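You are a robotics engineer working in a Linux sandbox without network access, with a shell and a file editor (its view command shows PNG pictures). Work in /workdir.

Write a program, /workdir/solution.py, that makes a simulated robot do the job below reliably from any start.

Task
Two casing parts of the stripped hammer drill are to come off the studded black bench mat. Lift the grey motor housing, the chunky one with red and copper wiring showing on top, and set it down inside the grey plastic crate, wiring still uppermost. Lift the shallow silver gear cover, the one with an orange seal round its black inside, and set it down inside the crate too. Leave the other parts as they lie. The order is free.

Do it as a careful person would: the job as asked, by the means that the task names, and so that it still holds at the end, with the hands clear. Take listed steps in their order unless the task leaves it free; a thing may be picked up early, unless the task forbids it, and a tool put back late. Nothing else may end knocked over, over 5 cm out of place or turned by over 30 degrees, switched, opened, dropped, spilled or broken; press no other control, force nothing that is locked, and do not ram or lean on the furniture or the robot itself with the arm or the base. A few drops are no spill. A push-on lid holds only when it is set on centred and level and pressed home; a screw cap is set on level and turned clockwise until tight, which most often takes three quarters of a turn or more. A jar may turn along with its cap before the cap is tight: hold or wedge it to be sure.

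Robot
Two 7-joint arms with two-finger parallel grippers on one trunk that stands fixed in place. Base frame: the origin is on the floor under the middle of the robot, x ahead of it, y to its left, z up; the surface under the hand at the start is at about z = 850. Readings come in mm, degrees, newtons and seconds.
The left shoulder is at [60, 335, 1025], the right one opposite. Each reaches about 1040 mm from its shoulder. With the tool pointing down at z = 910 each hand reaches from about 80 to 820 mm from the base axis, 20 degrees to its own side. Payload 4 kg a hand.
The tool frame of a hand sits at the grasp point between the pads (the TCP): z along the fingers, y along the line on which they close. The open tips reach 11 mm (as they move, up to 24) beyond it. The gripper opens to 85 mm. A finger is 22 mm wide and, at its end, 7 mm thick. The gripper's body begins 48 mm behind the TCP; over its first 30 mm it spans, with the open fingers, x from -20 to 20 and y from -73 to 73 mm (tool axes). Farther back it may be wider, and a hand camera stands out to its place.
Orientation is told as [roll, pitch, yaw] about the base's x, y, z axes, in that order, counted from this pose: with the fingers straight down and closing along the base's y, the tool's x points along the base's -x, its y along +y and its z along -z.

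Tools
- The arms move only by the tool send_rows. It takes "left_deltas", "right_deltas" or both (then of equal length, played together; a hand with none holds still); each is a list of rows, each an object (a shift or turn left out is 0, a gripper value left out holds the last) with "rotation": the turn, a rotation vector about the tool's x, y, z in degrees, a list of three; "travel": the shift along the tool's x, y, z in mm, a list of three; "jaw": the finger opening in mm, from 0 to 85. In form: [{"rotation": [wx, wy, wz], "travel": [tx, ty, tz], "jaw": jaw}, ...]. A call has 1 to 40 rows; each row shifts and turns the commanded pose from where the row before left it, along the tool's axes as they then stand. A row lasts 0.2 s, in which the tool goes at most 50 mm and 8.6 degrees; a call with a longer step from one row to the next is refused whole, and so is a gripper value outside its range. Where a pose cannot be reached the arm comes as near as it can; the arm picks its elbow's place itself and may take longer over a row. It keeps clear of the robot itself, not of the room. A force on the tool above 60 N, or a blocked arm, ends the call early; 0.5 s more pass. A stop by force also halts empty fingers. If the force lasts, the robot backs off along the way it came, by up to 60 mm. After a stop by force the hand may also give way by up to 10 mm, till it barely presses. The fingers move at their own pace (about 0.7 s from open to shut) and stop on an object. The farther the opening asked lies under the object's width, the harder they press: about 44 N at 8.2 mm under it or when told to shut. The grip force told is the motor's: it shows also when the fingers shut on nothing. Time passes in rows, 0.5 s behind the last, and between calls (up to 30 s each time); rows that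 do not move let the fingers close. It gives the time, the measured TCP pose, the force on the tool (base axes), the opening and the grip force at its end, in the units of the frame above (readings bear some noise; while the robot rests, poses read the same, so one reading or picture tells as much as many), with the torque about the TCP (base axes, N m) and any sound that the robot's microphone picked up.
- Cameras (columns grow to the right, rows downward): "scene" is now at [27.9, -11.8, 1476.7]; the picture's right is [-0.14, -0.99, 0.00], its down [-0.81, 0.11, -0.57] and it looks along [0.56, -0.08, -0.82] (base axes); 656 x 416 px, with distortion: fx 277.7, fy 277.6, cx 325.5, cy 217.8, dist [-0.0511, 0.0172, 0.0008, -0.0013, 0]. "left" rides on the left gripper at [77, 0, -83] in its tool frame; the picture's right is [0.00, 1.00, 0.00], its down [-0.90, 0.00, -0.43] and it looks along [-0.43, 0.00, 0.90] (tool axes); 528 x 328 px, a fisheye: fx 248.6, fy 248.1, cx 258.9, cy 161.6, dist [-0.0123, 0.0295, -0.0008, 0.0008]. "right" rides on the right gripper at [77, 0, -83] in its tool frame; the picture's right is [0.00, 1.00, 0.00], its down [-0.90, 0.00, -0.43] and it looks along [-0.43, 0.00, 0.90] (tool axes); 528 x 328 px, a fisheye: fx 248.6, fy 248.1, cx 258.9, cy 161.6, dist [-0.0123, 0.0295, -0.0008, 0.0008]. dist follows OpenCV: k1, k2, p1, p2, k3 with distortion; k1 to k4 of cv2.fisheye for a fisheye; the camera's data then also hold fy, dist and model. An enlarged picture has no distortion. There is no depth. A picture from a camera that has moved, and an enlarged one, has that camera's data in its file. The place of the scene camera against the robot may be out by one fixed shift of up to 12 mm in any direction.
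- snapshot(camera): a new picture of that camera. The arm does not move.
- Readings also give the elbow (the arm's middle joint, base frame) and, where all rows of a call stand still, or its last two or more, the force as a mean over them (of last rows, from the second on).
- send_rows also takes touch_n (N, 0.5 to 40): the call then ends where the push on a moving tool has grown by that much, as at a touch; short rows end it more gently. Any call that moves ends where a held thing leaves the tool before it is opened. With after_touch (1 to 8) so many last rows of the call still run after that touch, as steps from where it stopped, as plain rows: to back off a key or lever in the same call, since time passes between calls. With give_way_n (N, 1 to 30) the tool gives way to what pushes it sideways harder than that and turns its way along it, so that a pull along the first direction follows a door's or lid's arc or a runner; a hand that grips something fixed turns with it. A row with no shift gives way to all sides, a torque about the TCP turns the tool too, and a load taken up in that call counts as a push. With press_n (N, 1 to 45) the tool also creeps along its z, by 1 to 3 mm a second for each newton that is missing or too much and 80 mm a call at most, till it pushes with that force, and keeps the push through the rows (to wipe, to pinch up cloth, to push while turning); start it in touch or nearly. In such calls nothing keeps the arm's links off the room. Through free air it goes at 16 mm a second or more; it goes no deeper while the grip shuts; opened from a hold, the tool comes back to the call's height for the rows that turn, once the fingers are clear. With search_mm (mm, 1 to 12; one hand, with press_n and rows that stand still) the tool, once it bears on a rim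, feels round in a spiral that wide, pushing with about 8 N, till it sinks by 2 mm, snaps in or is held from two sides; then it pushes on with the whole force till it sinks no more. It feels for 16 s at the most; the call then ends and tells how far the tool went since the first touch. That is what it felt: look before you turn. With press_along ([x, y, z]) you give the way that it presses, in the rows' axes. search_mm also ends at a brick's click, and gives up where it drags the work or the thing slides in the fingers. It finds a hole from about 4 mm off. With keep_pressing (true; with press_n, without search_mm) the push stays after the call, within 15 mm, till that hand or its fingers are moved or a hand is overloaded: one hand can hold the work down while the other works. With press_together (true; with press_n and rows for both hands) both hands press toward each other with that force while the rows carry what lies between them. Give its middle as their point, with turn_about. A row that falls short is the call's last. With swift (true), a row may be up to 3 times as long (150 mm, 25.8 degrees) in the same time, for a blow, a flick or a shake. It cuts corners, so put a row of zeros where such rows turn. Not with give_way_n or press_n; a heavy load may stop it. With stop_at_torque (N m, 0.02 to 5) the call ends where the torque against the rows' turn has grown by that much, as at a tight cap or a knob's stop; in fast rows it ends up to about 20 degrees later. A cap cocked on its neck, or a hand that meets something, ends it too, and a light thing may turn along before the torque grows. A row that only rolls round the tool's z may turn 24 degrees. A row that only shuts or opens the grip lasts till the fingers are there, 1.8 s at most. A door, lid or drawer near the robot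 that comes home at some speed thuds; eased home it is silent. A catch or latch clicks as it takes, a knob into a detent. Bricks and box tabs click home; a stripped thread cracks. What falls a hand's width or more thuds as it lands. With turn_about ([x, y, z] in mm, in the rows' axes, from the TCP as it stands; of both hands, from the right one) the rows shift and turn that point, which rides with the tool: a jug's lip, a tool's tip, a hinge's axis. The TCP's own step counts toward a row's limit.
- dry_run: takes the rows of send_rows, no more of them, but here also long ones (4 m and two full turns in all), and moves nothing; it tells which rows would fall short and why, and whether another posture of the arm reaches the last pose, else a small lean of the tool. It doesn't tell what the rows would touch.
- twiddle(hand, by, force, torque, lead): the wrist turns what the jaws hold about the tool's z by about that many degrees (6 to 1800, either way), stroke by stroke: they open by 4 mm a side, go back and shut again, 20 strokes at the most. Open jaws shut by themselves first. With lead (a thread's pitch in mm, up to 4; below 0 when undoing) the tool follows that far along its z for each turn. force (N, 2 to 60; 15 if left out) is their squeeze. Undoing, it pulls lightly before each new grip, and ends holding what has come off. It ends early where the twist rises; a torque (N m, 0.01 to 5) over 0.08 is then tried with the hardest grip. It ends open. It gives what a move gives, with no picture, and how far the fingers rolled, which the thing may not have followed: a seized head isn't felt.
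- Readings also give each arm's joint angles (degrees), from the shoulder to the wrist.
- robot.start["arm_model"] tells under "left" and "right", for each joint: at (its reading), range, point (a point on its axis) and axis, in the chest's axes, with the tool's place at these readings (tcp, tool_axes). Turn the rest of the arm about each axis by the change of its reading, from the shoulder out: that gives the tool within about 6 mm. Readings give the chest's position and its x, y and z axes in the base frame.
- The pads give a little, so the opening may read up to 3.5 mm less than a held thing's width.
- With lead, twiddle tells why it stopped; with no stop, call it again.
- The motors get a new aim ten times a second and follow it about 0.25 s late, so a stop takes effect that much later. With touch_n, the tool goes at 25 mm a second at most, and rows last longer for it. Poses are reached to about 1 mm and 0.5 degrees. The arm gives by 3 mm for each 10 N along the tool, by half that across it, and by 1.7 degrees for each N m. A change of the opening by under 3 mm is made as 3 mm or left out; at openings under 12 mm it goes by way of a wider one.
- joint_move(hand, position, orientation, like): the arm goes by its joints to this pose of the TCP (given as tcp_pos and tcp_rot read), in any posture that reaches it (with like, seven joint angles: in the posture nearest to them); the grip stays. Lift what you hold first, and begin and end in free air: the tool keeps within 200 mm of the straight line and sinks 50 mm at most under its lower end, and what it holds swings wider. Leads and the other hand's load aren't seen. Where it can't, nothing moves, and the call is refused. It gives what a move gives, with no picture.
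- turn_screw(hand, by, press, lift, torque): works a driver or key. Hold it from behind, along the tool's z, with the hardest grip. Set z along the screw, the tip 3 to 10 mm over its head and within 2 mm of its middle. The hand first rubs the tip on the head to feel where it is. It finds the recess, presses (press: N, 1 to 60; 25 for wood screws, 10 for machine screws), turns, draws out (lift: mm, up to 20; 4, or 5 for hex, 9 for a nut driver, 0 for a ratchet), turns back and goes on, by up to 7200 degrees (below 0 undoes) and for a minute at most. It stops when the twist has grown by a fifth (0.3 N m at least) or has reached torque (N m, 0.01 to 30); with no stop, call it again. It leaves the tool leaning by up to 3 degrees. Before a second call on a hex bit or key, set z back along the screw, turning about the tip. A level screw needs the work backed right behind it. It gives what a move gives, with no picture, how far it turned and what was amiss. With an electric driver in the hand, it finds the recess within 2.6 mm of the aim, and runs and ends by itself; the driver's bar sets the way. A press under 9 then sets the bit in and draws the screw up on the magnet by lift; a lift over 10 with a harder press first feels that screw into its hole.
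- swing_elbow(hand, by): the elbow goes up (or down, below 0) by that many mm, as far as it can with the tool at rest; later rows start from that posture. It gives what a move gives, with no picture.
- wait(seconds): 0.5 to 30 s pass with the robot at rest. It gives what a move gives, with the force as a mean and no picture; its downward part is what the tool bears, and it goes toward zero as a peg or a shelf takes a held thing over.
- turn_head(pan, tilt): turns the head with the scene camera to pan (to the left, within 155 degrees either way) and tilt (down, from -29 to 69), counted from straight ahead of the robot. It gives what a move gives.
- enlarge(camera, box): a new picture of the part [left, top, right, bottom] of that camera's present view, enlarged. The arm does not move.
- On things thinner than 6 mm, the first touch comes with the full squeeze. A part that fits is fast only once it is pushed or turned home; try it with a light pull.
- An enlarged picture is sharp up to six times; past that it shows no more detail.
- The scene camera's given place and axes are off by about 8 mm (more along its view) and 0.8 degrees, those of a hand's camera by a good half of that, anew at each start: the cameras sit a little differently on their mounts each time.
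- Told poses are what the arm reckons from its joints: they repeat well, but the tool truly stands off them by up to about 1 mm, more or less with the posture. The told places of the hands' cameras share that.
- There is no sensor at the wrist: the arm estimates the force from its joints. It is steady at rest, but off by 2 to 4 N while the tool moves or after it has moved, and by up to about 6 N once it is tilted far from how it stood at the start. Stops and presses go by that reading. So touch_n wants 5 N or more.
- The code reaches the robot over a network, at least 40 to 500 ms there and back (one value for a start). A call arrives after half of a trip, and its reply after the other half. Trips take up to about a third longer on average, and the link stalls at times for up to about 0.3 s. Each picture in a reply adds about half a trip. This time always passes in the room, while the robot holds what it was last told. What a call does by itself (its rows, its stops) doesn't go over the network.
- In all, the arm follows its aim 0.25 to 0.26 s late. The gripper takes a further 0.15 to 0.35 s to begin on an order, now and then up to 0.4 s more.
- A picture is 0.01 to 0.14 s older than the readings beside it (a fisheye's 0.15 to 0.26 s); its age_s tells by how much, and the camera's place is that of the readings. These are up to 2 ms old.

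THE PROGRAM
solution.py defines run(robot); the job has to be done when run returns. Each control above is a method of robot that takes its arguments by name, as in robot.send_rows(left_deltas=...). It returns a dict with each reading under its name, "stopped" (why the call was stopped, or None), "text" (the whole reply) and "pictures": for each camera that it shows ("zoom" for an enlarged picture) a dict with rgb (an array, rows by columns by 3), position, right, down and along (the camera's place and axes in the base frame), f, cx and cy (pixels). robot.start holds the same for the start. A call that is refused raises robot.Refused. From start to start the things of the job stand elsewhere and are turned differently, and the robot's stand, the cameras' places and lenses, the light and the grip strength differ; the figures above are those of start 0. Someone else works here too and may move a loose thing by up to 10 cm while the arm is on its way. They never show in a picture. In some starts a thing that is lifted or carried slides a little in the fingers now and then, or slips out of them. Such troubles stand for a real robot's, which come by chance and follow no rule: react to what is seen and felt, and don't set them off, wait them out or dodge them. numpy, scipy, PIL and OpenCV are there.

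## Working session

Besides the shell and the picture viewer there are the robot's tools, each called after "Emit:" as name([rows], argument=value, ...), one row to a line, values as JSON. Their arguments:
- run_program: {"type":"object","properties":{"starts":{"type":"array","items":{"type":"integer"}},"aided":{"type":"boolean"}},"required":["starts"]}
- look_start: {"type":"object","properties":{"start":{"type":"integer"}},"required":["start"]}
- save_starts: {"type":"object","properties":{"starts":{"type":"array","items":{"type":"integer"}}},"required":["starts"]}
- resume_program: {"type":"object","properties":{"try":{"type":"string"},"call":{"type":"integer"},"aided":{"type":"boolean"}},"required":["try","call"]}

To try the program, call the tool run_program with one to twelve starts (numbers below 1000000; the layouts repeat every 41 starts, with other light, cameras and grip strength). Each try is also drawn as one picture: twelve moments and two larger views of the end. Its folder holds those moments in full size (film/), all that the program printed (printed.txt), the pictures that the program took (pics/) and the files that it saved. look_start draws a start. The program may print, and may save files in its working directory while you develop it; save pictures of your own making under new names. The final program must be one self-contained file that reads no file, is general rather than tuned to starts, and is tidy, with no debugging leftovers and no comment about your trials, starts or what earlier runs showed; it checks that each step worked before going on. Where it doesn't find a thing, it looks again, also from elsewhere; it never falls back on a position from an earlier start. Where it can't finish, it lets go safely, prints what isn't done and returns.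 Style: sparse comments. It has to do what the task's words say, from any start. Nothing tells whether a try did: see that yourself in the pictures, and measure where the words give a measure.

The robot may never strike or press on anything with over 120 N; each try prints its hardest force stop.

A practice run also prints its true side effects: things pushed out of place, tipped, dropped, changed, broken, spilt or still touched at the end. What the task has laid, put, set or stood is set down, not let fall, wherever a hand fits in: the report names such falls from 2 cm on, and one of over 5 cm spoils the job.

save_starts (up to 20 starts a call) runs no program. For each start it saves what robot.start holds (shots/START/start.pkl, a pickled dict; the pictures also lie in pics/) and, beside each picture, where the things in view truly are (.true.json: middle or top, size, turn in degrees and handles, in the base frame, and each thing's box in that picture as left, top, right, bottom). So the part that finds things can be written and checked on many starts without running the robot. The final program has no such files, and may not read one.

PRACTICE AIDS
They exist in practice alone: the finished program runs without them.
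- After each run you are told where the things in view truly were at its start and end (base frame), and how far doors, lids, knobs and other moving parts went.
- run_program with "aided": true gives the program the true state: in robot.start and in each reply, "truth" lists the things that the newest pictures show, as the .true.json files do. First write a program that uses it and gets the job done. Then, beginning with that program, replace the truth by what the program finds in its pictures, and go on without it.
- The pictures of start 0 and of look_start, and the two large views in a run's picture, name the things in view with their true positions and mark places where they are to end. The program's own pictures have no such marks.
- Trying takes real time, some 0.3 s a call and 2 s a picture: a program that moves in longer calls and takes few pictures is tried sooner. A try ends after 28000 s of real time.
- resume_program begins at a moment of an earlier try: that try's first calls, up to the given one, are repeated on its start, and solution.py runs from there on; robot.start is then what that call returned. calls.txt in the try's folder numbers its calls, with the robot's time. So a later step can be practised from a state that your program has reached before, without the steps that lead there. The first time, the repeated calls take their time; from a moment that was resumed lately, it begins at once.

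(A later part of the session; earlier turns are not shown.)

Emit:
run_program(starts=[13,2,7,42,44,45,47,49], aided=true)

```text
start 13: the program ran to its end; ended at 50 s after 22 calls; force stops 0; side effects: motor housing is still touched; picture: runs/020_start13/film.png
truly, at the start (base frame, mm): motor housing middle [872.0, 136.0, 894.0], turned -90.0 degrees; parts crate top [366.0, -290.0, 862.0], turned 88.0 degrees; gear cover middle [921.0, -174.0, 865.0], turned 86.0 degrees; finished-work crate middle [366.0, -290.0, 935.0], turned 88.0 degrees; small digital scale tare button middle [439.0, 585.0, 759.0], slid to -0.0 (shut 0.0, open 2.0); hammer cord middle [630.0, 376.0, 862.0]; hammer gear case middle [670.0, -44.0, 894.0], turned -67.0 degrees; crank gear in the case middle [614.0, 56.0, 917.0], turned to -0.0 degrees (shut 0.0, open 360.0); small digital scale middle [525.0, 640.0, 749.0], turned -90.0 degrees
truly, at the end (base frame, mm): motor housing middle [833.0, 136.0, 989.0], turned -84.0 degrees; parts crate top [366.0, -290.0, 862.0], turned 88.0 degrees; gear cover middle [921.0, -174.0, 865.0], turned 86.0 degrees; finished-work crate middle [366.0, -290.0, 935.0], turned 88.0 degrees; hammer armature middle [696.0, 109.0, 893.0], turned to 1.2 degrees (shut 0.0, open 360.0); ribbed clamp block middle [809.0, 227.0, 858.0], turned -90.0 degrees; long hex bolt middle [768.0, 233.0, 856.0], turned -116.0 degrees; oval bearing flange middle [789.0, 309.0, 856.0], turned -90.0 degrees; 22 mm case screw middle [769.0, 302.0, 854.0], turned 163.0 degrees; rubber grommet middle [844.0, 314.0, 857.0], turned -62.0 degrees; crank gear in the case middle [614.0, 56.0, 917.0], turned to 0.2 degrees (shut 0.0, open 360.0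); 150 mm driver bit middle [998.0, 95.0, 853.0], turned -75.0 degrees; motor cover middle [925.0, -13.0, 873.0], turned -90.0 degrees; flange screw middle [817.0, -37.0, 856.0], turned 178.0 degrees; hammer side handle middle [939.0, 287.0, 869.0], turned -90.0 degrees; 160 mm driver bit middle [935.0, 2.0, 853.0], turned 87.0 degrees
truly, parts that move: small digital scale tare button slides from 0 (shut) to 2 (open) mm: -0 at the start, -0 to -0 on the way, -0 at the end; crank gear in the case turns from 0 (shut) to 360 (open) degrees: -0 at the start, -0 to 0.2 on the way, 0.2 at the end; hammer armature turns from 0 (shut) to 360 (open) degrees: -0 at the start, -0 to 1.2 on the way, 1.2 at the end
tilt 50 touch [-5.1  9.1 70.4] [-3.1  8.  71.1] 52.4 20.8 [-4.4, -5.0, 5.1]
1329 [(36, 29.5, 18, 52.0), (730, 31.1, 16, 52.0), (1131, 36.3, 14, 50.7)]

start 2: the program ran to its end; ended at 34 s after 18 calls; force stops 0; side effects: motor housing was let fall 4 cm into its place; picture: runs/020_start2/film.png
truly, at the start (base frame, mm): motor housing middle [772.0, 236.0, 894.0], turned -90.0 degrees; parts crate top [409.0, -325.0, 862.0], turned 178.0 degrees; gear cover middle [778.0, -46.0, 865.0], turned -90.0 degrees; hammer cord middle [530.0, 476.0, 862.0]; finished-work crate middle [409.0, -325.0, 935.0], turned 178.0 degrees; cord clamp middle [604.0, 430.0, 853.0], turned -90.0 degrees; hammer plug middle [487.0, 315.0, 866.0], turned -60.0 degrees; small digital scale tare button middle [339.0, 685.0, 759.0], slid to -0.0 (shut 0.0, open 2.0); 27 mm case screw middle [652.0, 395.0, 854.0], turned 81.0 degrees; small digital scale middle [425.0, 740.0, 749.0], turned -90.0 degrees; oval bearing flange middle [689.0, 409.0, 856.0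], turned -90.0 degrees; wired suppressor middle [715.0, 445.0, 857.0], turned -90.0 degrees; hammer rear handle middle [778.0, 534.0, 879.0], turned -90.0 degrees; long hex bolt middle [668.0, 333.0, 856.0], turned -116.0 degrees; hammer trigger middle [793.0, 493.0, 883.0], slid to -0.0 (shut 0.0, open 5.0); rubber grommet middle [744.0, 414.0, 857.0], turned -62.0 degrees
truly, at the end (base frame, mm): motor housing middle [776.0, 237.0, 894.0], turned -99.0 degrees; parts crate top [409.0, -325.0, 862.0], turned 178.0 degrees; gear cover middle [778.0, -46.0, 865.0], turned -90.0 degrees; ribbed clamp block middle [709.0, 327.0, 858.0], turned -90.0 degrees; hammer armature middle [596.0, 209.0, 893.0], turned to -0.0 degrees (shut 0.0, open 360.0); flange screw middle [741.0, 136.0, 856.0], turned -150.0 degrees; long hex bolt middle [668.0, 333.0, 856.0], turned -116.0 degrees; flange screw middle [692.0, 94.0, 856.0], turned 94.0 degrees; 150 mm driver bit middle [898.0, 195.0, 853.0], turned -75.0 degrees; motor cover middle [825.0, 87.0, 873.0], turned -90.0 degrees; finished-work crate middle [409.0, -325.0, 935.0], turned 178.0 degrees; rubber grommet middle [744.0, 414.0, 857.0], turned -62.0 degrees; cordless detail sander middle [979.0, 282.0, 1081.0], turned 5.0 degrees; oval bearing flange middle [689.0, 409.0, 856.0], turned -90.0 degrees; hammer side handle middle [839.0, 387.0, 869.0], turned -90.0 degrees; 27 mm case screw middle [652.0, 395.0, 854.0], turned 81.0 degrees
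truly, parts that move: small digital scale tare button slides from 0 (shut) to 2 (open) mm: -0 at the start, -0 to -0 on the way, -0 at the end; hammer trigger slides from 0 (shut) to 5 (open) mm: -0 at the start, -0 to -0 on the way, -0 at the end; hammer armature turns from 0 (shut) to 360 (open) degrees: -0 at the start, -0 to -0 on the way, -0 at the end
tilt 28.0 touch [-4.7  9.6 72.2] [-3.6  9.1 72.6] 53.3 42.1 [0.3, 0.2, 4.3]
19.0 send_rows left [781.2, 241.8, 972.5] [-0.3, 27.5, 174.3] F [-0.5, 2.2, -1.5] [-0.29, 0.02, -0.16] w 0.0 9.4 q [34, 52, 61, 66, -56, 60, 29] stopped in row 4 (left hand): the held thing left the tool; the commanded pose is now the measured one 
lost in lift 0.0
tilt 28.0 touch [-4.9  9.3 72.6] [-4.   9.3 72.3] 52.9 43.2 [-1.7, 1.5, 4.6]
33.9 send_rows left [740.6, 242.2, 1047.0] [0.5, 27.7, 174.2] F [-0.9, 0.8, -0.2] [-0.1, -0.03, -0.2] w 38.9 2.0 q [37, 43, 64, 68, -51, 65, 28] stopped in row 5 (left hand): the held thing left the tool; the commanded pose is now the measured one 
130 [(36, 30.4, 10, 52.9), (130, 132.9, 0, 38.9)]

start 7: the program ran to its end; ended at 74 s after 30 calls; force stops 0; side effects: motor housing is still touched; picture: runs/020_start7/film.png
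truly, at the start (base frame, mm): motor housing middle [822.0, 236.0, 894.0], turned -90.0 degrees; parts crate top [363.0, -343.0, 862.0], turned 90.0 degrees; gear cover middle [828.0, -46.0, 865.0], turned -90.0 degrees; hammer cord middle [580.0, 476.0, 862.0]; finished-work crate middle [363.0, -343.0, 935.0], turned 90.0 degrees; cord clamp middle [654.0, 430.0, 853.0], turned -90.0 degrees; small digital scale tare button middle [389.0, 685.0, 759.0], slid to -0.0 (shut 0.0, open 2.0); hammer plug middle [537.0, 315.0, 866.0], turned -60.0 degrees; small digital scale middle [475.0, 740.0, 749.0], turned -90.0 degrees; 27 mm case screw middle [702.0, 395.0, 854.0], turned 81.0 degrees; oval bearing flange middle [739.0, 409.0, 856.0], turned -90.0 degrees; wired suppressor middle [765.0, 445.0, 857.0], turned -90.0 degrees; long hex bolt middle [718.0, 333.0, 856.0], turned -116.0 degrees; rubber grommet middle [794.0, 414.0, 857.0], turned -62.0 degrees; hammer rear handle middle [828.0, 534.0, 879.0], turned -90.0 degrees; hammer trigger middle [843.0, 493.0, 883.0], slid to -0.0 (shut 0.0, open 5.0)
truly, at the end (base frame, mm): motor housing middle [795.0, 242.0, 996.0], turned -85.0 degrees; parts crate top [363.0, -343.0, 862.0], turned 90.0 degrees; gear cover middle [828.0, -46.0, 865.0], turned -90.0 degrees; ribbed clamp block middle [759.0, 327.0, 858.0], turned -90.0 degrees; hammer armature middle [646.0, 209.0, 893.0], turned to -0.0 degrees (shut 0.0, open 360.0); flange screw middle [791.0, 136.0, 856.0], turned -150.0 degrees; long hex bolt middle [718.0, 333.0, 856.0], turned -116.0 degrees; finished-work crate middle [363.0, -343.0, 935.0], turned 90.0 degrees; cordless detail sander middle [1029.0, 282.0, 1081.0], turned 5.0 degrees;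 150 mm driver bit middle [948.0, 195.0, 853.0], turned -75.0 degrees; flange screw middle [742.0, 94.0, 856.0], turned 94.0 degrees; rubber grommet middle [794.0, 414.0, 857.0], turned -62.0 degrees; oval bearing flange middle [739.0, 409.0, 856.0], turned -90.0 degrees; motor cover middle [875.0, 87.0, 873.0], turned -90.0 degrees; hammer side handle middle [889.0, 387.0, 869.0], turned -90.0 degrees; 27 mm case screw middle [702.0, 395.0, 854.0], turned 81.0 degrees
truly, parts that move: small digital scale tare button slides from 0 (shut) to 2 (open) mm: -0 at the start, -0 to -0 on the way, -0 at the end; hammer trigger slides from 0 (shut) to 5 (open) mm: -0 at the start, -0 to -0 on the way, -0 at the end; hammer armature turns from 0 (shut) to 360 (open) degrees: -0 at the start, -0 to -0 on the way, -0 at the end; crank gear in the case turns from 0 (shut) to 360 (open) degrees: -0 at the start, -0 to -0 on the way, -0 at the end
tilt 40.0 touch [-5.1  9.2 71.8] [-3.6  8.9 71.9] 52.8 36.7 [-0.2, -1.8, 5.2]
23.3 send_rows left [826.9, 243.0, 972.3] [0.3, 39.7, 170.6] F [1.4, -1.0, 1.0] [0.14, 0.28, -0.05] w 8.8 2.0 q [33, 53, 61, 72, -74, 49, 48] stopped in row 5 (left hand): the held thing left the tool; the commanded pose is now the measured one 
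lost in lift 0.0
tilt 40.0 touch [-4.2  8.5 72. ] [-3.7  8.9 72. ] 53.3 36.6 [1.3, -2.8, 6.2]
1332 [(36, 29.3, 14, 52.8), (1130, 34.3, 15, 52.0)]

start 42: the program ran to its end; ended at 52 s after 22 calls; force stops 0; side effects: motor housing is still touched; picture: runs/020_start42/film.png
truly, at the start (base frame, mm): motor housing middle [872.0, 186.0, 894.0], turned -90.0 degrees; parts crate top [440.0, -330.0, 862.0], turned -90.0 degrees; gear cover middle [924.0, -123.0, 865.0], turned 95.0 degrees; finished-work crate middle [440.0, -330.0, 935.0], turned -90.0 degrees; hammer cord middle [630.0, 426.0, 862.0]; small digital scale tare button middle [439.0, 635.0, 759.0], slid to -0.0 (shut 0.0, open 2.0); small digital scale middle [525.0, 690.0, 749.0], turned -90.0 degrees; cord clamp middle [704.0, 380.0, 853.0], turned -90.0 degrees; hammer plug middle [587.0, 265.0, 866.0], turned -60.0 degrees
truly, at the end (base frame, mm): motor housing middle [832.0, 189.0, 1002.0], turned -88.0 degrees; parts crate top [440.0, -330.0, 862.0], turned -90.0 degrees; gear cover middle [924.0, -123.0, 865.0], turned 95.0 degrees; hammer armature middle [696.0, 159.0, 893.0], turned to -0.0 degrees (shut 0.0, open 360.0); ribbed clamp block middle [809.0, 277.0, 858.0], turned -90.0 degrees; long hex bolt middle [768.0, 283.0, 856.0], turned -116.0 degrees; flange screw middle [841.0, 86.0, 856.0], turned -150.0 degrees; finished-work crate middle [440.0, -330.0, 935.0], turned -90.0 degrees; oval bearing flange middle [789.0, 359.0, 856.0], turned -90.0 degrees; crank gear in the case middle [614.0, 106.0, 917.0], turned to -0.0 degrees (shut 0.0, open 360.0); 150 mm driver bit middle [998.0, 145.0, 853.0], turned -75.0 degrees; hammer side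 handle middle [939.0, 337.0, 869.0], turned -90.0 degrees; motor cover middle [925.0, 37.0, 873.0], turned -90.0 degrees; flange screw middle [817.0, 13.0, 856.0], turned 178.0 degrees; cordless detail sander middle [1079.0, 232.0, 1081.0], turned 5.0 degrees; 160 mm driver bit middle [935.0, 52.0, 853.0], turned 87.0 degrees
truly, parts that move: small digital scale tare button slides from 0 (shut) to 2 (open) mm: -0 at the start, -0 to -0 on the way, -0 at the end; hammer armature turns from 0 (shut) to 360 (open) degrees: -0 at the start, -0 to -0 on the way, -0 at the end; crank gear in the case turns from 0 (shut) to 360 (open) degrees: -0 at the start, -0 to -0 on the way, -0 at the end
tilt 50 touch [-4.8  9.5 72.1] [-2.9  8.2 71.9] 52.5 33.7 [0.4, 0.5, 3.7]
1331 [(36, 29.8, 13, 52.5)]

start 44: the program ran to its end; ended at 46 s after 22 calls; force stops 0; side effects: motor housing is still touched; picture: runs/020_start44/film.png
truly, at the start (base frame, mm): motor housing middle [772.0, 186.0, 894.0], turned -90.0 degrees; parts crate top [340.0, -330.0, 862.0], turned -90.0 degrees; gear cover middle [790.0, -147.0, 865.0], turned 29.0 degrees; finished-work crate middle [340.0, -330.0, 935.0], turned -90.0 degrees; hammer cord middle [530.0, 426.0, 862.0]; press ram middle [640.0, -620.0, 1042.0], slid to 0.0 (shut 0.0, open 32.0); hammer plug middle [487.0, 266.0, 866.0], turned -60.0 degrees; cord clamp middle [604.0, 381.0, 853.0], turned -90.0 degrees; face gear middle [355.0, -660.0, 857.0], turned -90.0 degrees; small digital scale tare button middle [339.0, 635.0, 759.0], slid to -0.0 (shut 0.0, open 2.0); ball bearing started in its seat middle [475.0, -700.0, 872.0], slid to 0.0 (shut 0.0, open 6.0); 27 mm case screw middle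 [652.0, 345.0, 854.0], turned 81.0 degrees; motor end shield middle [475.0, -700.0, 860.0], turned -90.0 degrees
truly, at the end (base frame, mm): motor housing middle [731.0, 186.0, 1001.0], turned -90.0 degrees; parts crate top [340.0, -330.0, 862.0], turned -90.0 degrees; gear cover middle [790.0, -147.0, 865.0], turned 29.0 degrees; hammer armature middle [596.0, 159.0, 893.0], turned to -0.0 degrees (shut 0.0, open 360.0); ribbed clamp block middle [709.0, 277.0, 858.0], turned -90.0 degrees; flange screw middle [741.0, 86.0, 856.0], turned -150.0 degrees; long hex bolt middle [668.0, 284.0, 856.0], turned -116.0 degrees; finished-work crate middle [340.0, -330.0, 935.0], turned -90.0 degrees; flange screw middle [692.0, 44.0, 856.0], turned 94.0 degrees; 150 mm driver bit middle [898.0, 145.0, 853.0], turned -75.0 degrees; oval bearing flange middle [689.0, 359.0, 856.0], turned -90.0 degrees; motor cover middle [825.0, 37.0, 873.0], turned -90.0 degrees; rubber grommet middle [744.0, 364.0, 857.0], turned -62.0 degrees; cordless detail sander middle [979.0, 232.0, 1081.0], turned 5.0 degrees; 27 mm case screw middle [652.0, 345.0, 854.0], turned 81.0 degrees; flange screw middle [717.0, 13.0, 856.0], turned 178.0 degrees
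truly, parts that move: press ram slides from 0 (shut) to 32 (open) mm: 0 at the start, 0 to 0 on the way, 0 at the end; small digital scale tare button slides from 0 (shut) to 2 (open) mm: -0 at the start, -0 to -0 on the way, -0 at the end; ball bearing started in its seat slides from 0 (shut) to 6 (open) mm: 0 at the start, 0 to 0 on the way, 0 at the end; hammer armature turns from 0 (shut) to 360 (open) degrees: -0 at the start, -0 to -0 on the way, -0 at the end; crank gear in the case turns from 0 (shut) to 360 (open) degrees: -0 at the start, -0 to -0 on the way, -0 at the end
tilt 28.0 touch [-4.8  9.3 72.3] [-3.4  8.4 72.3] 53.2 30.3 [-0.3, 0.5, 6.0]
1329 [(36, 29.9, 12, 53.2), (530, 30.1, 14, 52.9)]

start 45: the program ran to its end; ended at 44 s after 17 calls; force stops 0; side effects: motor housing was dropped, not set down; motor housing was let fall 6 cm into its place; picture: runs/020_start45/film.png
truly, at the start (base frame, mm): motor housing middle [822.0, 186.0, 894.0], turned -90.0 degrees; parts crate top [388.0, -358.0, 862.0], turned 4.0 degrees; gear cover middle [848.0, -142.0, 865.0], turned -87.0 degrees; finished-work crate middle [388.0, -358.0, 935.0], turned 4.0 degrees; hammer cord middle [580.0, 426.0, 862.0]; cord clamp middle [654.0, 380.0, 853.0], turned -90.0 degrees; small digital scale tare button middle [389.0, 635.0, 759.0], slid to -0.0 (shut 0.0, open 2.0); small digital scale middle [475.0, 690.0, 749.0], turned -90.0 degrees; 22 mm case screw middle [708.0, 385.0, 854.0], turned -22.0 degrees; hammer plug middle [537.0, 265.0, 866.0], turned -60.0 degrees; face gear middle [405.0, -660.0, 857.0], turned -90.0 degrees; press ram middle [690.0, -620.0, 1042.0], slid to 0.0 (shut 0.0, open 32.0); 22 mm case screw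 middle [719.0, 352.0, 854.0], turned 163.0 degrees; oval bearing flange middle [739.0, 359.0, 856.0], turned -90.0 degrees; wired suppressor middle [765.0, 395.0, 857.0], turned -90.0 degrees; ball bearing started in its seat middle [525.0, -700.0, 872.0], slid to 0.0 (shut 0.0, open 6.0)
truly, at the end (base frame, mm): motor housing middle [750.0, 180.0, 925.0], turned -70.0 degrees; parts crate top [388.0, -358.0, 862.0], turned 4.0 degrees; gear cover middle [848.0, -142.0, 865.0], turned -87.0 degrees; finished-work crate middle [388.0, -358.0, 935.0], turned 4.0 degrees; hammer armature middle [645.0, 159.0, 893.0], turned to -1.0 degrees (shut 0.0, open 360.0); crank gear in the case middle [563.0, 106.0, 917.0], turned to -0.2 degrees (shut 0.0, open 360.0); long hex bolt middle [718.0, 283.0, 856.0], turned -116.0 degrees; hammer gear case middle [619.0, 5.0, 894.0], turned -67.0 degrees; ribbed clamp block middle [762.0, 285.0, 858.0], turned -97.0 degrees; hammer plug middle [537.0, 265.0, 866.0], turned -60.0 degrees; 27 mm case screw middle [702.0, 345.0, 854.0], turned 81.0 degrees; 22 mm case screw middle [719.0, 352.0, 854.0], turned 163.0 degrees; oval bearing flange middle [739.0, 359.0, 856.0], turned -90.0 degrees; 24 mm case screw middle [708.0, 368.0, 854.0], turned -143.0 degrees; cord clamp middle [654.0, 380.0, 853.0], turned -90.0 degrees; cord clamp screw middle [673.0, 383.0, 853.0], turned 100.0 degrees
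truly, parts that move: small digital scale tare button slides from 0 (shut) to 2 (open) mm: -0 at the start, -0 to -0 on the way, -0 at the end; press ram slides from 0 (shut) to 32 (open) mm: 0 at the start, 0 to 0 on the way, 0 at the end; ball bearing started in its seat slides from 0 (shut) to 6 (open) mm: 0 at the start, 0 to 0 on the way, 0 at the end; hammer armature turns from 0 (shut) to 360 (open) degrees: -0 at the start, -1.2 to -0 on the way, -1 at the end; crank gear in the case turns from 0 (shut) to 360 (open) degrees: -0 at the start, -0.2 to -0 on the way, -0.2 at the end
tilt 43.0 touch [-4.4  8.9 71.4] [-3.3  8.4 71.5] 52.7 21.8 [-3.0, -1.6, 6.2]
44.1 send_rows left [676.9, 194.2, 1052.0] [0.0, 42.8, 169.9] F [-1.5, 1.8, -0.2] [-0.36, -0.33, -0.02] w 1.2 2.3 q [62, 38, 81, 99, -73, 46, 54] stopped in row 5 (left hand): the held thing left the tool; the commanded pose is now the measured one 
830 [(36, 29.1, 12, 52.7), (130, 32.2, 13, 52.1), (830, 121.7, 35, 1.2)]

start 47: the program ran to its end; ended at 42 s after 22 calls; force stops 0; side effects: motor housing is still touched; picture: runs/020_start47/film.png
truly, at the start (base frame, mm): motor housing middle [822.0, 186.0, 894.0], turned -90.0 degrees; parts crate top [390.0, -330.0, 862.0], turned -90.0 degrees; gear cover middle [885.0, -127.0, 865.0], turned 30.0 degrees; finished-work crate middle [390.0, -330.0, 935.0], turned -90.0 degrees; crank gear in the case middle [564.0, 106.0, 917.0], turned to -0.0 degrees (shut 0.0, open 360.0); hammer gear case middle [620.0, 6.0, 894.0], turned -67.0 degrees; hammer plug middle [537.0, 265.0, 866.0], turned -60.0 degrees; hammer armature middle [646.0, 159.0, 893.0], turned to -0.0 degrees (shut 0.0, open 360.0); press ram middle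 [690.0, -620.0, 1042.0], slid to 0.0 (shut 0.0, open 32.0); face gear middle [405.0, -660.0, 857.0], turned -90.0 degrees; flange screw middle [742.0, 44.0, 856.0], turned 94.0 degrees; ball bearing started in its seat middle [525.0, -700.0, 872.0], slid to 0.0 (shut 0.0, open 6.0); motor end shield middle [525.0, -700.0, 860.0], turned -90.0 degrees
truly, at the end (base frame, mm): motor housing middle [779.0, 187.0, 984.0], turned -77.0 degrees; parts crate top [390.0, -330.0, 862.0], turned -90.0 degrees; gear cover middle [885.0, -127.0, 865.0], turned 30.0 degrees; finished-work crate middle [390.0, -330.0, 935.0], turned -90.0 degrees; hammer armature middle [646.0, 159.0, 893.0], turned to -0.4 degrees (shut 0.0, open 360.0); ribbed clamp block middle [759.0, 277.0, 858.0], turned -90.0 degrees; long hex bolt middle [718.0, 283.0, 856.0], turned -116.0 degrees; flange screw middle [742.0, 44.0, 856.0], turned 94.0 degrees; oval bearing flange middle [739.0, 359.0, 856.0], turned -90.0 degrees; rubber grommet middle [794.0, 364.0, 857.0], turned -62.0 degrees; 22 mm case screw middle [719.0, 352.0, 854.0], turned 163.0 degrees; 27 mm case screw middle [702.0, 345.0, 854.0], turned 81.0 degrees; 150 mm driver bit middle [948.0, 145.0, 853.0], turned -75.0 degrees; motor cover middle [875.0, 37.0, 873.0], turned -90.0 degrees; crank gear in the case middle [564.0, 106.0, 917.0], turned to -0.1 degrees (shut 0.0, open 360.0); flange screw middle [767.0, 13.0, 856.0], turned 178.0 degrees
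truly, parts that move: crank gear in the case turns from 0 (shut) to 360 (open) degrees: -0 at the start, -0.1 to -0 on the way, -0.1 at the end; hammer armature turns from 0 (shut) to 360 (open) degrees: -0 at the start, -0.4 to -0 on the way, -0.4 at the end; press ram slides from 0 (shut) to 32 (open) mm: 0 at the start, 0 to 0 on the way, 0 at the end; ball bearing started in its seat slides from 0 (shut) to 6 (open) mm: 0 at the start, 0 to 0 on the way, 0 at the end; hammer trigger slides from 0 (shut) to 5 (open) mm: -0 at the start, -0 to -0 on the way, -0 at the end
tilt 43.0 touch [-4.1  9.1 71.9] [-3.5  8.3 71.9] 52.8 38.5 [-0.4, -2.5, 3.3]
1330 [(36, 30.2, 12, 52.8), (130, 33.1, 12, 51.5), (429, 39.7, 11, 50.6), (1030, 39.0, 12, 49.9), (1330, 42.5, 14, 48.0)]

start 49: the program ran to its end; ended at 62 s after 30 calls; force stops 0; side effects: motor housing is still touched; picture: runs/020_start49/film.png
truly, at the start (base frame, mm): motor housing middle [872.0, 236.0, 894.0], turned -90.0 degrees; parts crate top [376.0, -302.0, 862.0], turned 92.0 degrees; gear cover middle [928.0, -97.0, 865.0], turned 70.0 degrees; finished-work crate middle [376.0, -302.0, 935.0], turned 92.0 degrees; hammer cord middle [630.0, 476.0, 862.0]; small digital scale tare button middle [439.0, 685.0, 759.0], slid to -0.0 (shut 0.0, open 2.0); small digital scale middle [525.0, 740.0, 749.0], turned -90.0 degrees; cord clamp middle [704.0, 430.0, 853.0], turned -90.0 degrees; hammer plug middle [587.0, 315.0, 866.0], turned -60.0 degrees; oval bearing flange middle [789.0, 409.0, 856.0], turned -90.0 degrees; wired suppressor middle [815.0, 445.0, 857.0], turned -90.0 degrees; long hex bolt middle [768.0, 333.0, 856.0], turned -116.0 degrees; glued pad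 of job cards middle [480.0, 920.0, 744.0], turned -90.0 degrees; face gear middle [455.0, -610.0, 857.0], turned -90.0 degrees
truly, at the end (base frame, mm): motor housing middle [840.0, 235.0, 1000.0], turned -85.0 degrees; parts crate top [376.0, -302.0, 862.0], turned 92.0 degrees; gear cover middle [928.0, -97.0, 865.0], turned 70.0 degrees; hammer armature middle [696.0, 209.0, 893.0], turned to -0.0 degrees (shut 0.0, open 360.0); ribbed clamp block middle [809.0, 327.0, 858.0], turned -90.0 degrees; flange screw middle [841.0, 136.0, 856.0], turned -150.0 degrees; long hex bolt middle [768.0, 333.0, 856.0], turned -116.0 degrees; finished-work crate middle [376.0, -302.0, 935.0], turned 92.0 degrees; flange screw middle [792.0, 94.0, 856.0], turned 94.0 degrees; 150 mm driver bit middle [998.0, 195.0, 853.0], turned -75.0 degrees; oval bearing flange middle [789.0, 409.0, 856.0], turned -90.0 degrees; rubber grommet middle [844.0, 414.0, 857.0], turned -62.0 degrees; motor cover middle [925.0, 87.0, 873.0], turned -90.0 degrees; cordless detail sander middle [1079.0, 282.0, 1081.0], turned 5.0 degrees; flange screw middle [817.0, 63.0, 856.0], turned 178.0 degrees; hammer side handle middle [939.0, 387.0, 869.0], turned -90.0 degrees
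truly, parts that move: small digital scale tare button slides from 0 (shut) to 2 (open) mm: -0 at the start, -0 to -0 on the way, -0 at the end; hammer armature turns from 0 (shut) to 360 (open) degrees: -0 at the start, -0 to -0 on the way, -0 at the end; crank gear in the case turns from 0 (shut) to 360 (open) degrees: -0 at the start, -0 to -0 on the way, -0 at the end
tilt 50 touch [-4.4  9.7 72.1] [-3.4  8.6 71.8] 52.4 42.6 [0.0, 0.2, 4.3]
lost in lift 0.0
tilt 50 touch [-4.7  9.1 72.1] [-4.2  8.6 71.7] 52.4 41.9 [1.3, -0.2, 5.2]
1325 [(36, 29.3, 8, 52.4)]
```

```bash
cd /workdir; ls; ls src runs | head -80; wc -l src/*
```

```text
cams.pkl
hm.pkl
lib.py
m.py
mont.py
pics
probe.pkl
recon.py
runs
shots
showhm.py
solution.py
src
start0
sweep.py
t1.py
t2.py
t3.py
t4.py
v
views.pkl
runs:
004_start3
005_start3
006_start3
007_start11
007_start24
008_start13
009_start13
010_start13
011_start13
012_start0
012_start11
012_start14
012_start2
012_start7
013_start13
013_start14
013_start2
013_start7
014_start0
014_start13
014_start2
014_start7
015_start13
015_start14
015_start2
015_start7
016_start13
017_start13
018_start7
019_start2
020_start13
020_start2
020_start42
020_start44
020_start45
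020_start47
020_start49
020_start7

src:
a_head.py
b_arm.py
c_parts_tmp.py
d_plan.py
e_rig.py
f_aided.py
f_dbg.py
f_exp.py
f_exp_c.py
f_exp_h.py
f_exp_h2.py
   86 src/a_head.py
  104 src/b_arm.py
   12 src/c_parts_tmp.py
  167 src/d_plan.py
   70 src/e_rig.py
   82 src/f_aided.py
   23 src/f_dbg.py
   34 src/f_exp.py
   32 src/f_exp_c.py
   30 src/f_exp_h.py
   30 src/f_exp_h2.py
  670 total
```

```bash
cd /workdir/src; cat a_head.py c_parts_tmp.py b_arm.py
```

```text
"""Move the gear cover and the motor housing from the bench mat into the crate."""
from collections import namedtuple

import cv2
import numpy as np
from scipy.spatial.transform import Rotation

MAT_Z = 850.0
UP = np.array([0.0, 0.0, 1.0])
FINGERS_DOWN = np.diag([-1.0, 1.0, -1.0])
OUTWARD = {"left": 1, "right": -1}


class Trouble(Exception):
    """A step did not work out."""


# ---------------------------------------------------------------- geometry

def unit(v):
    return v / np.linalg.norm(v, axis=-1, keepdims=True)


def wrap(deg):
    return (deg + 180) % 360 - 180


def bearing(v):
    return np.degrees(np.arctan2(v[..., 1], v[..., 0]))


def rot_z(deg):
    c, s = np.cos(np.radians(deg)), np.sin(np.radians(deg))
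    o = np.zeros_like(c)
    return np.stack([c, -s, o, s, c, o, o, o, o + 1], -1).reshape(o.shape + (3, 3))


def rot_y(deg):
    c, s = np.cos(np.radians(deg)), np.sin(np.radians(deg))
    o = np.zeros_like(c)
    return np.stack([c, o, s, o, o + 1, o, -s, o, c], -1).reshape(o.shape + (3, 3))


def rot_vec(deg):
    return Rotation.from_rotvec(deg, degrees=True).as_matrix()


def turned(axes, v):
    return (axes @ np.asarray(v, float)[..., None])[..., 0]


def leaning(azimuth, tilt):
    """Tool axes with the fingers tilted from straight down toward azimuth, camera on top."""
    return rot_z(azimuth) @ rot_y(180.0 - tilt) @ rot_z(180.0)


class Pose(namedtuple("Pose", "pos axes")):
    """A place and orientation, or a stack of them."""

    def carry(self, points):
        return points @ self.axes.swapaxes(-1, -2) + self.pos[..., None, :]

    def local(self, points):
        return (points - self.pos) @ self.axes

    def then(self, inner):
        return Pose(self.pos + turned(self.axes, inner.pos), self.axes @ inner.axes)

    def inverse(self):
        back = self.axes.swapaxes(-1, -2)
        return Pose(-turned(back, self.pos), back)

    def shifted(self, by):
        return Pose(self.pos + by, self.axes)

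    def pick(self, index):
        return Pose(self.pos[index], self.axes[index])

    @property
    def yaw(self):
        return bearing(self.axes[..., 0])

    @property
    def tilt(self):
        return np.degrees(np.arccos(np.clip(self.axes[..., 2, 2], -1, 1)))


CRATE_OUTER = np.array([200.0, 150.0])
CRATE_INNER = np.array([181.0, 131.0])
CRATE_HEIGHT, CRATE_FLOOR = 170.0, 12.0
STAND_OFF = 70.0
Grip = namedtuple("Grip", "middle closing width opening depth touch cost")
Part = namedtuple("Part", "name hull grips weight")
def prism(o,h): return np.array([(x,y,z) for x,y in o for z in (0,h)],float)
COVER=Part('gear cover',prism([(-72,-25),(-56,-43),(-35,-53),(0,-57),(33,-56),(61,-36),(70,30),(49,55),(7,54),(-41,49),(-61,36)],28),
  [Grip((20,45.5),90.,18,46,17.5,15.6,0),Grip((12,-48),90.,15,44,17.5,15.6,0),Grip((59,0),-5.,15,44,17.5,15.6,2),Grip((-60,14),0.,4,24,17.5,15.6,8),Grip((-31,12),146.,7,30,17.5,15.6,0),Grip((53,35),40.,18,44,17.5,15.6,8)],2.5)
HOUSING=Part('motor housing',prism([(-73,11),(-58,-42),(-50,-51),(30,-72),(52,-58),(72,-15),(71,42),(55,64),(35,73),(-20,60),(-46,50),(-66,26)],70),
  [Grip((-12.3,3.2),8.4,67,84,73,70,0)],10.5)

# ---------------------------------------------------------------- arm model

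SHOULDER_TORQUE = 33.6


def tip_reach(opening):
    """How far the fingertips stand beyond the TCP; they swing forward as they close."""
    return 11 + 0.92 * (np.sqrt(57.15 ** 2 - (opening / 2 - 4.9) ** 2) - 43.04)


def hand_spheres(opening):
    """Spheres (x, y, z, radius) in the tool frame that cover hand, camera and wrist."""
    half, tip = opening / 2, tip_reach(opening)
    sided = [(0, half + 4, tip - 8, 12), (0, half + 10, tip - 30, 15),
             (0, half / 2 + 31, -45, 20), (0, half / 2 + 31, -68, 20),
             (0, 20, -70, 24), (55, 28, -158, 24)]
    middle = [(0, 0, z, 48) for z in range(-115, -320, -38)]
    middle += [(80, 0, -96, 25), (50, 0, -115, 22)]
    return np.array(sided + [(x, -y, z, r) for x, y, z, r in sided] + middle, float)


class Arm:
    """Shoulder-elbow-wrist model of one arm; swivel is the elbow's angle from straight up."""

    def __init__(self, start, hand):
        self.name = hand
        model = start["arm_model"][hand]
        points = np.array(model["point"])
        self.shoulder = np.append(points[0, :2], points[1, 2]) + start["chest position"]
        self.upper = np.linalg.norm(points[3] - points[1])
        self.fore = np.linalg.norm(points[5] - points[3])
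        self.hand = np.linalg.norm(model["tcp"] - points[5])
        k = round(model["axis"][0][2])
        self.signs = np.array([k, 1, -k, 1, -k, 1, -k])
        self.limits = np.array(model["range"])
        self.mount = np.eye(3)
        self.mount = self.forward(np.array(model["at"]))[2].axes.T @ np.array(model["tool_axes"]).T

    def forward(self, joints):
        q = np.moveaxis(joints * self.signs, -1, 0)
        upper = rot_z(q[0]) @ rot_y(q[1])
        fore = upper @ rot_z(q[2]) @ rot_y(q[3])
        hand = fore @ rot_z(q[4]) @ rot_y(q[5]) @ rot_z(q[6])
        elbow = self.shoulder + self.upper * upper[..., 2]
        wrist = elbow + self.fore * fore[..., 2]
        return elbow, wrist, Pose(wrist + self.hand * hand[..., 2], hand @ self.mount)

    def spare_reach(self, tool):
        wrist = tool.pos - self.hand * tool.axes[..., 2]
        return self.upper + self.fore - np.linalg.norm(wrist - self.shoulder, axis=-1)

    def inverse(self, tool, swivel=0.0):
        def polar(frame, v):
            v = turned(frame.swapaxes(-1, -2), v)
            return bearing(v), np.degrees(np.arccos(np.clip(v[..., 2], -1, 1)))

        span = tool.pos - self.hand * tool.axes[..., 2] - self.shoulder
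        length = np.linalg.norm(span, axis=-1, keepdims=True)
        along = (self.upper ** 2 - self.fore ** 2 + length ** 2) / (2 * length)
        out = np.sqrt(np.maximum(self.upper ** 2 - along ** 2, 1))
        side = unit(np.cross(UP, span))
        angle = np.radians(swivel)[..., None]
        upper = unit(along * unit(span) + out * (np.cos(angle) * np.cross(unit(span), side)
                                                 + np.sin(angle) * side))
        q1, q2 = polar(np.eye(3), upper)
        backward = abs(wrap(q1 - bearing(span))) > 100
        q1, q2 = wrap(q1 + 180 * backward), np.where(backward, -q2, q2)
        frame = rot_z(q1) @ rot_y(q2)
        q3, q4 = polar(frame, unit(span - self.upper * upper))
        frame = frame @ rot_z(q3) @ rot_y(q4)
        q5, q6 = polar(frame, tool.axes[..., 2])
        q7, _ = polar(frame @ rot_z(q5) @ rot_y(q6), (tool.axes @ self.mount.T)[..., 0])
        return np.stack([q1, q2, q3, q4, q5, q6, q7], -1) * self.signs

    def shoulder_torque(self, joints, weight):
        elbow, wrist, tool = self.forward(joints)
        moment = (20.5 * unit(elbow - self.shoulder) + 9.2 * unit(wrist - elbow) + 3.1 * tool.axes[..., 2]
                  + weight * (tool.pos - self.shoulder) / 1000)
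        return (moment * rot_z(joints[..., 0] * self.signs[0])[..., 0]).sum(-1)

    def ease(self, tool, joints, crate, weight):
        """Margin of a posture to reach, joint limits, strength and the room (about mm)."""
        elbow, wrist, _ = self.forward(joints)
        to_limit = np.minimum(joints - self.limits[:, 0], self.limits[:, 1] - joints).min(-1)
        upper = np.stack([self.shoulder + t * (elbow - self.shoulder) for t in np.linspace(0.16, 1, 15)], -2)
        fore = np.stack([elbow + t * (wrist - elbow) for t in np.linspace(0.1, 1, 8)], -2)
        links = np.concatenate([upper, fore], -2)
        room = links[..., 2] - (MAT_Z + 100)
        if crate is not None:
            room = np.minimum(room, wall_distance(crate, links))
        head = np.linalg.norm(links[..., :2], axis=-1).min(-1) - 190
        return np.minimum.reduce([2 * self.spare_reach(tool), 2 * (to_limit - 3),
                                  2 * (joints[..., 5] - 12), room.min(-1) - 48, head,
                                  8 * (SHOULDER_TORQUE - self.shoulder_torque(joints, weight))])

    def best_posture(self, tools, crate, weight=0.0):
        """Swivel and margin that best suit a short run of tool poses (or stacks of them)."""
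        swivels = np.array([0.0, -12, 12, -25, 25, -40, 40, -50, 50, -60, 60])
        margins = np.array([np.min([self.ease(t, self.inverse(t, s), crate, weight) for t in tools], 0)
                            for s in swivels])
        best = (np.minimum(margins, 40).T - 0.2 * abs(swivels)).T.argmax(0)
        return swivels[best], np.take_along_axis(margins, best[None], 0)[0]
```

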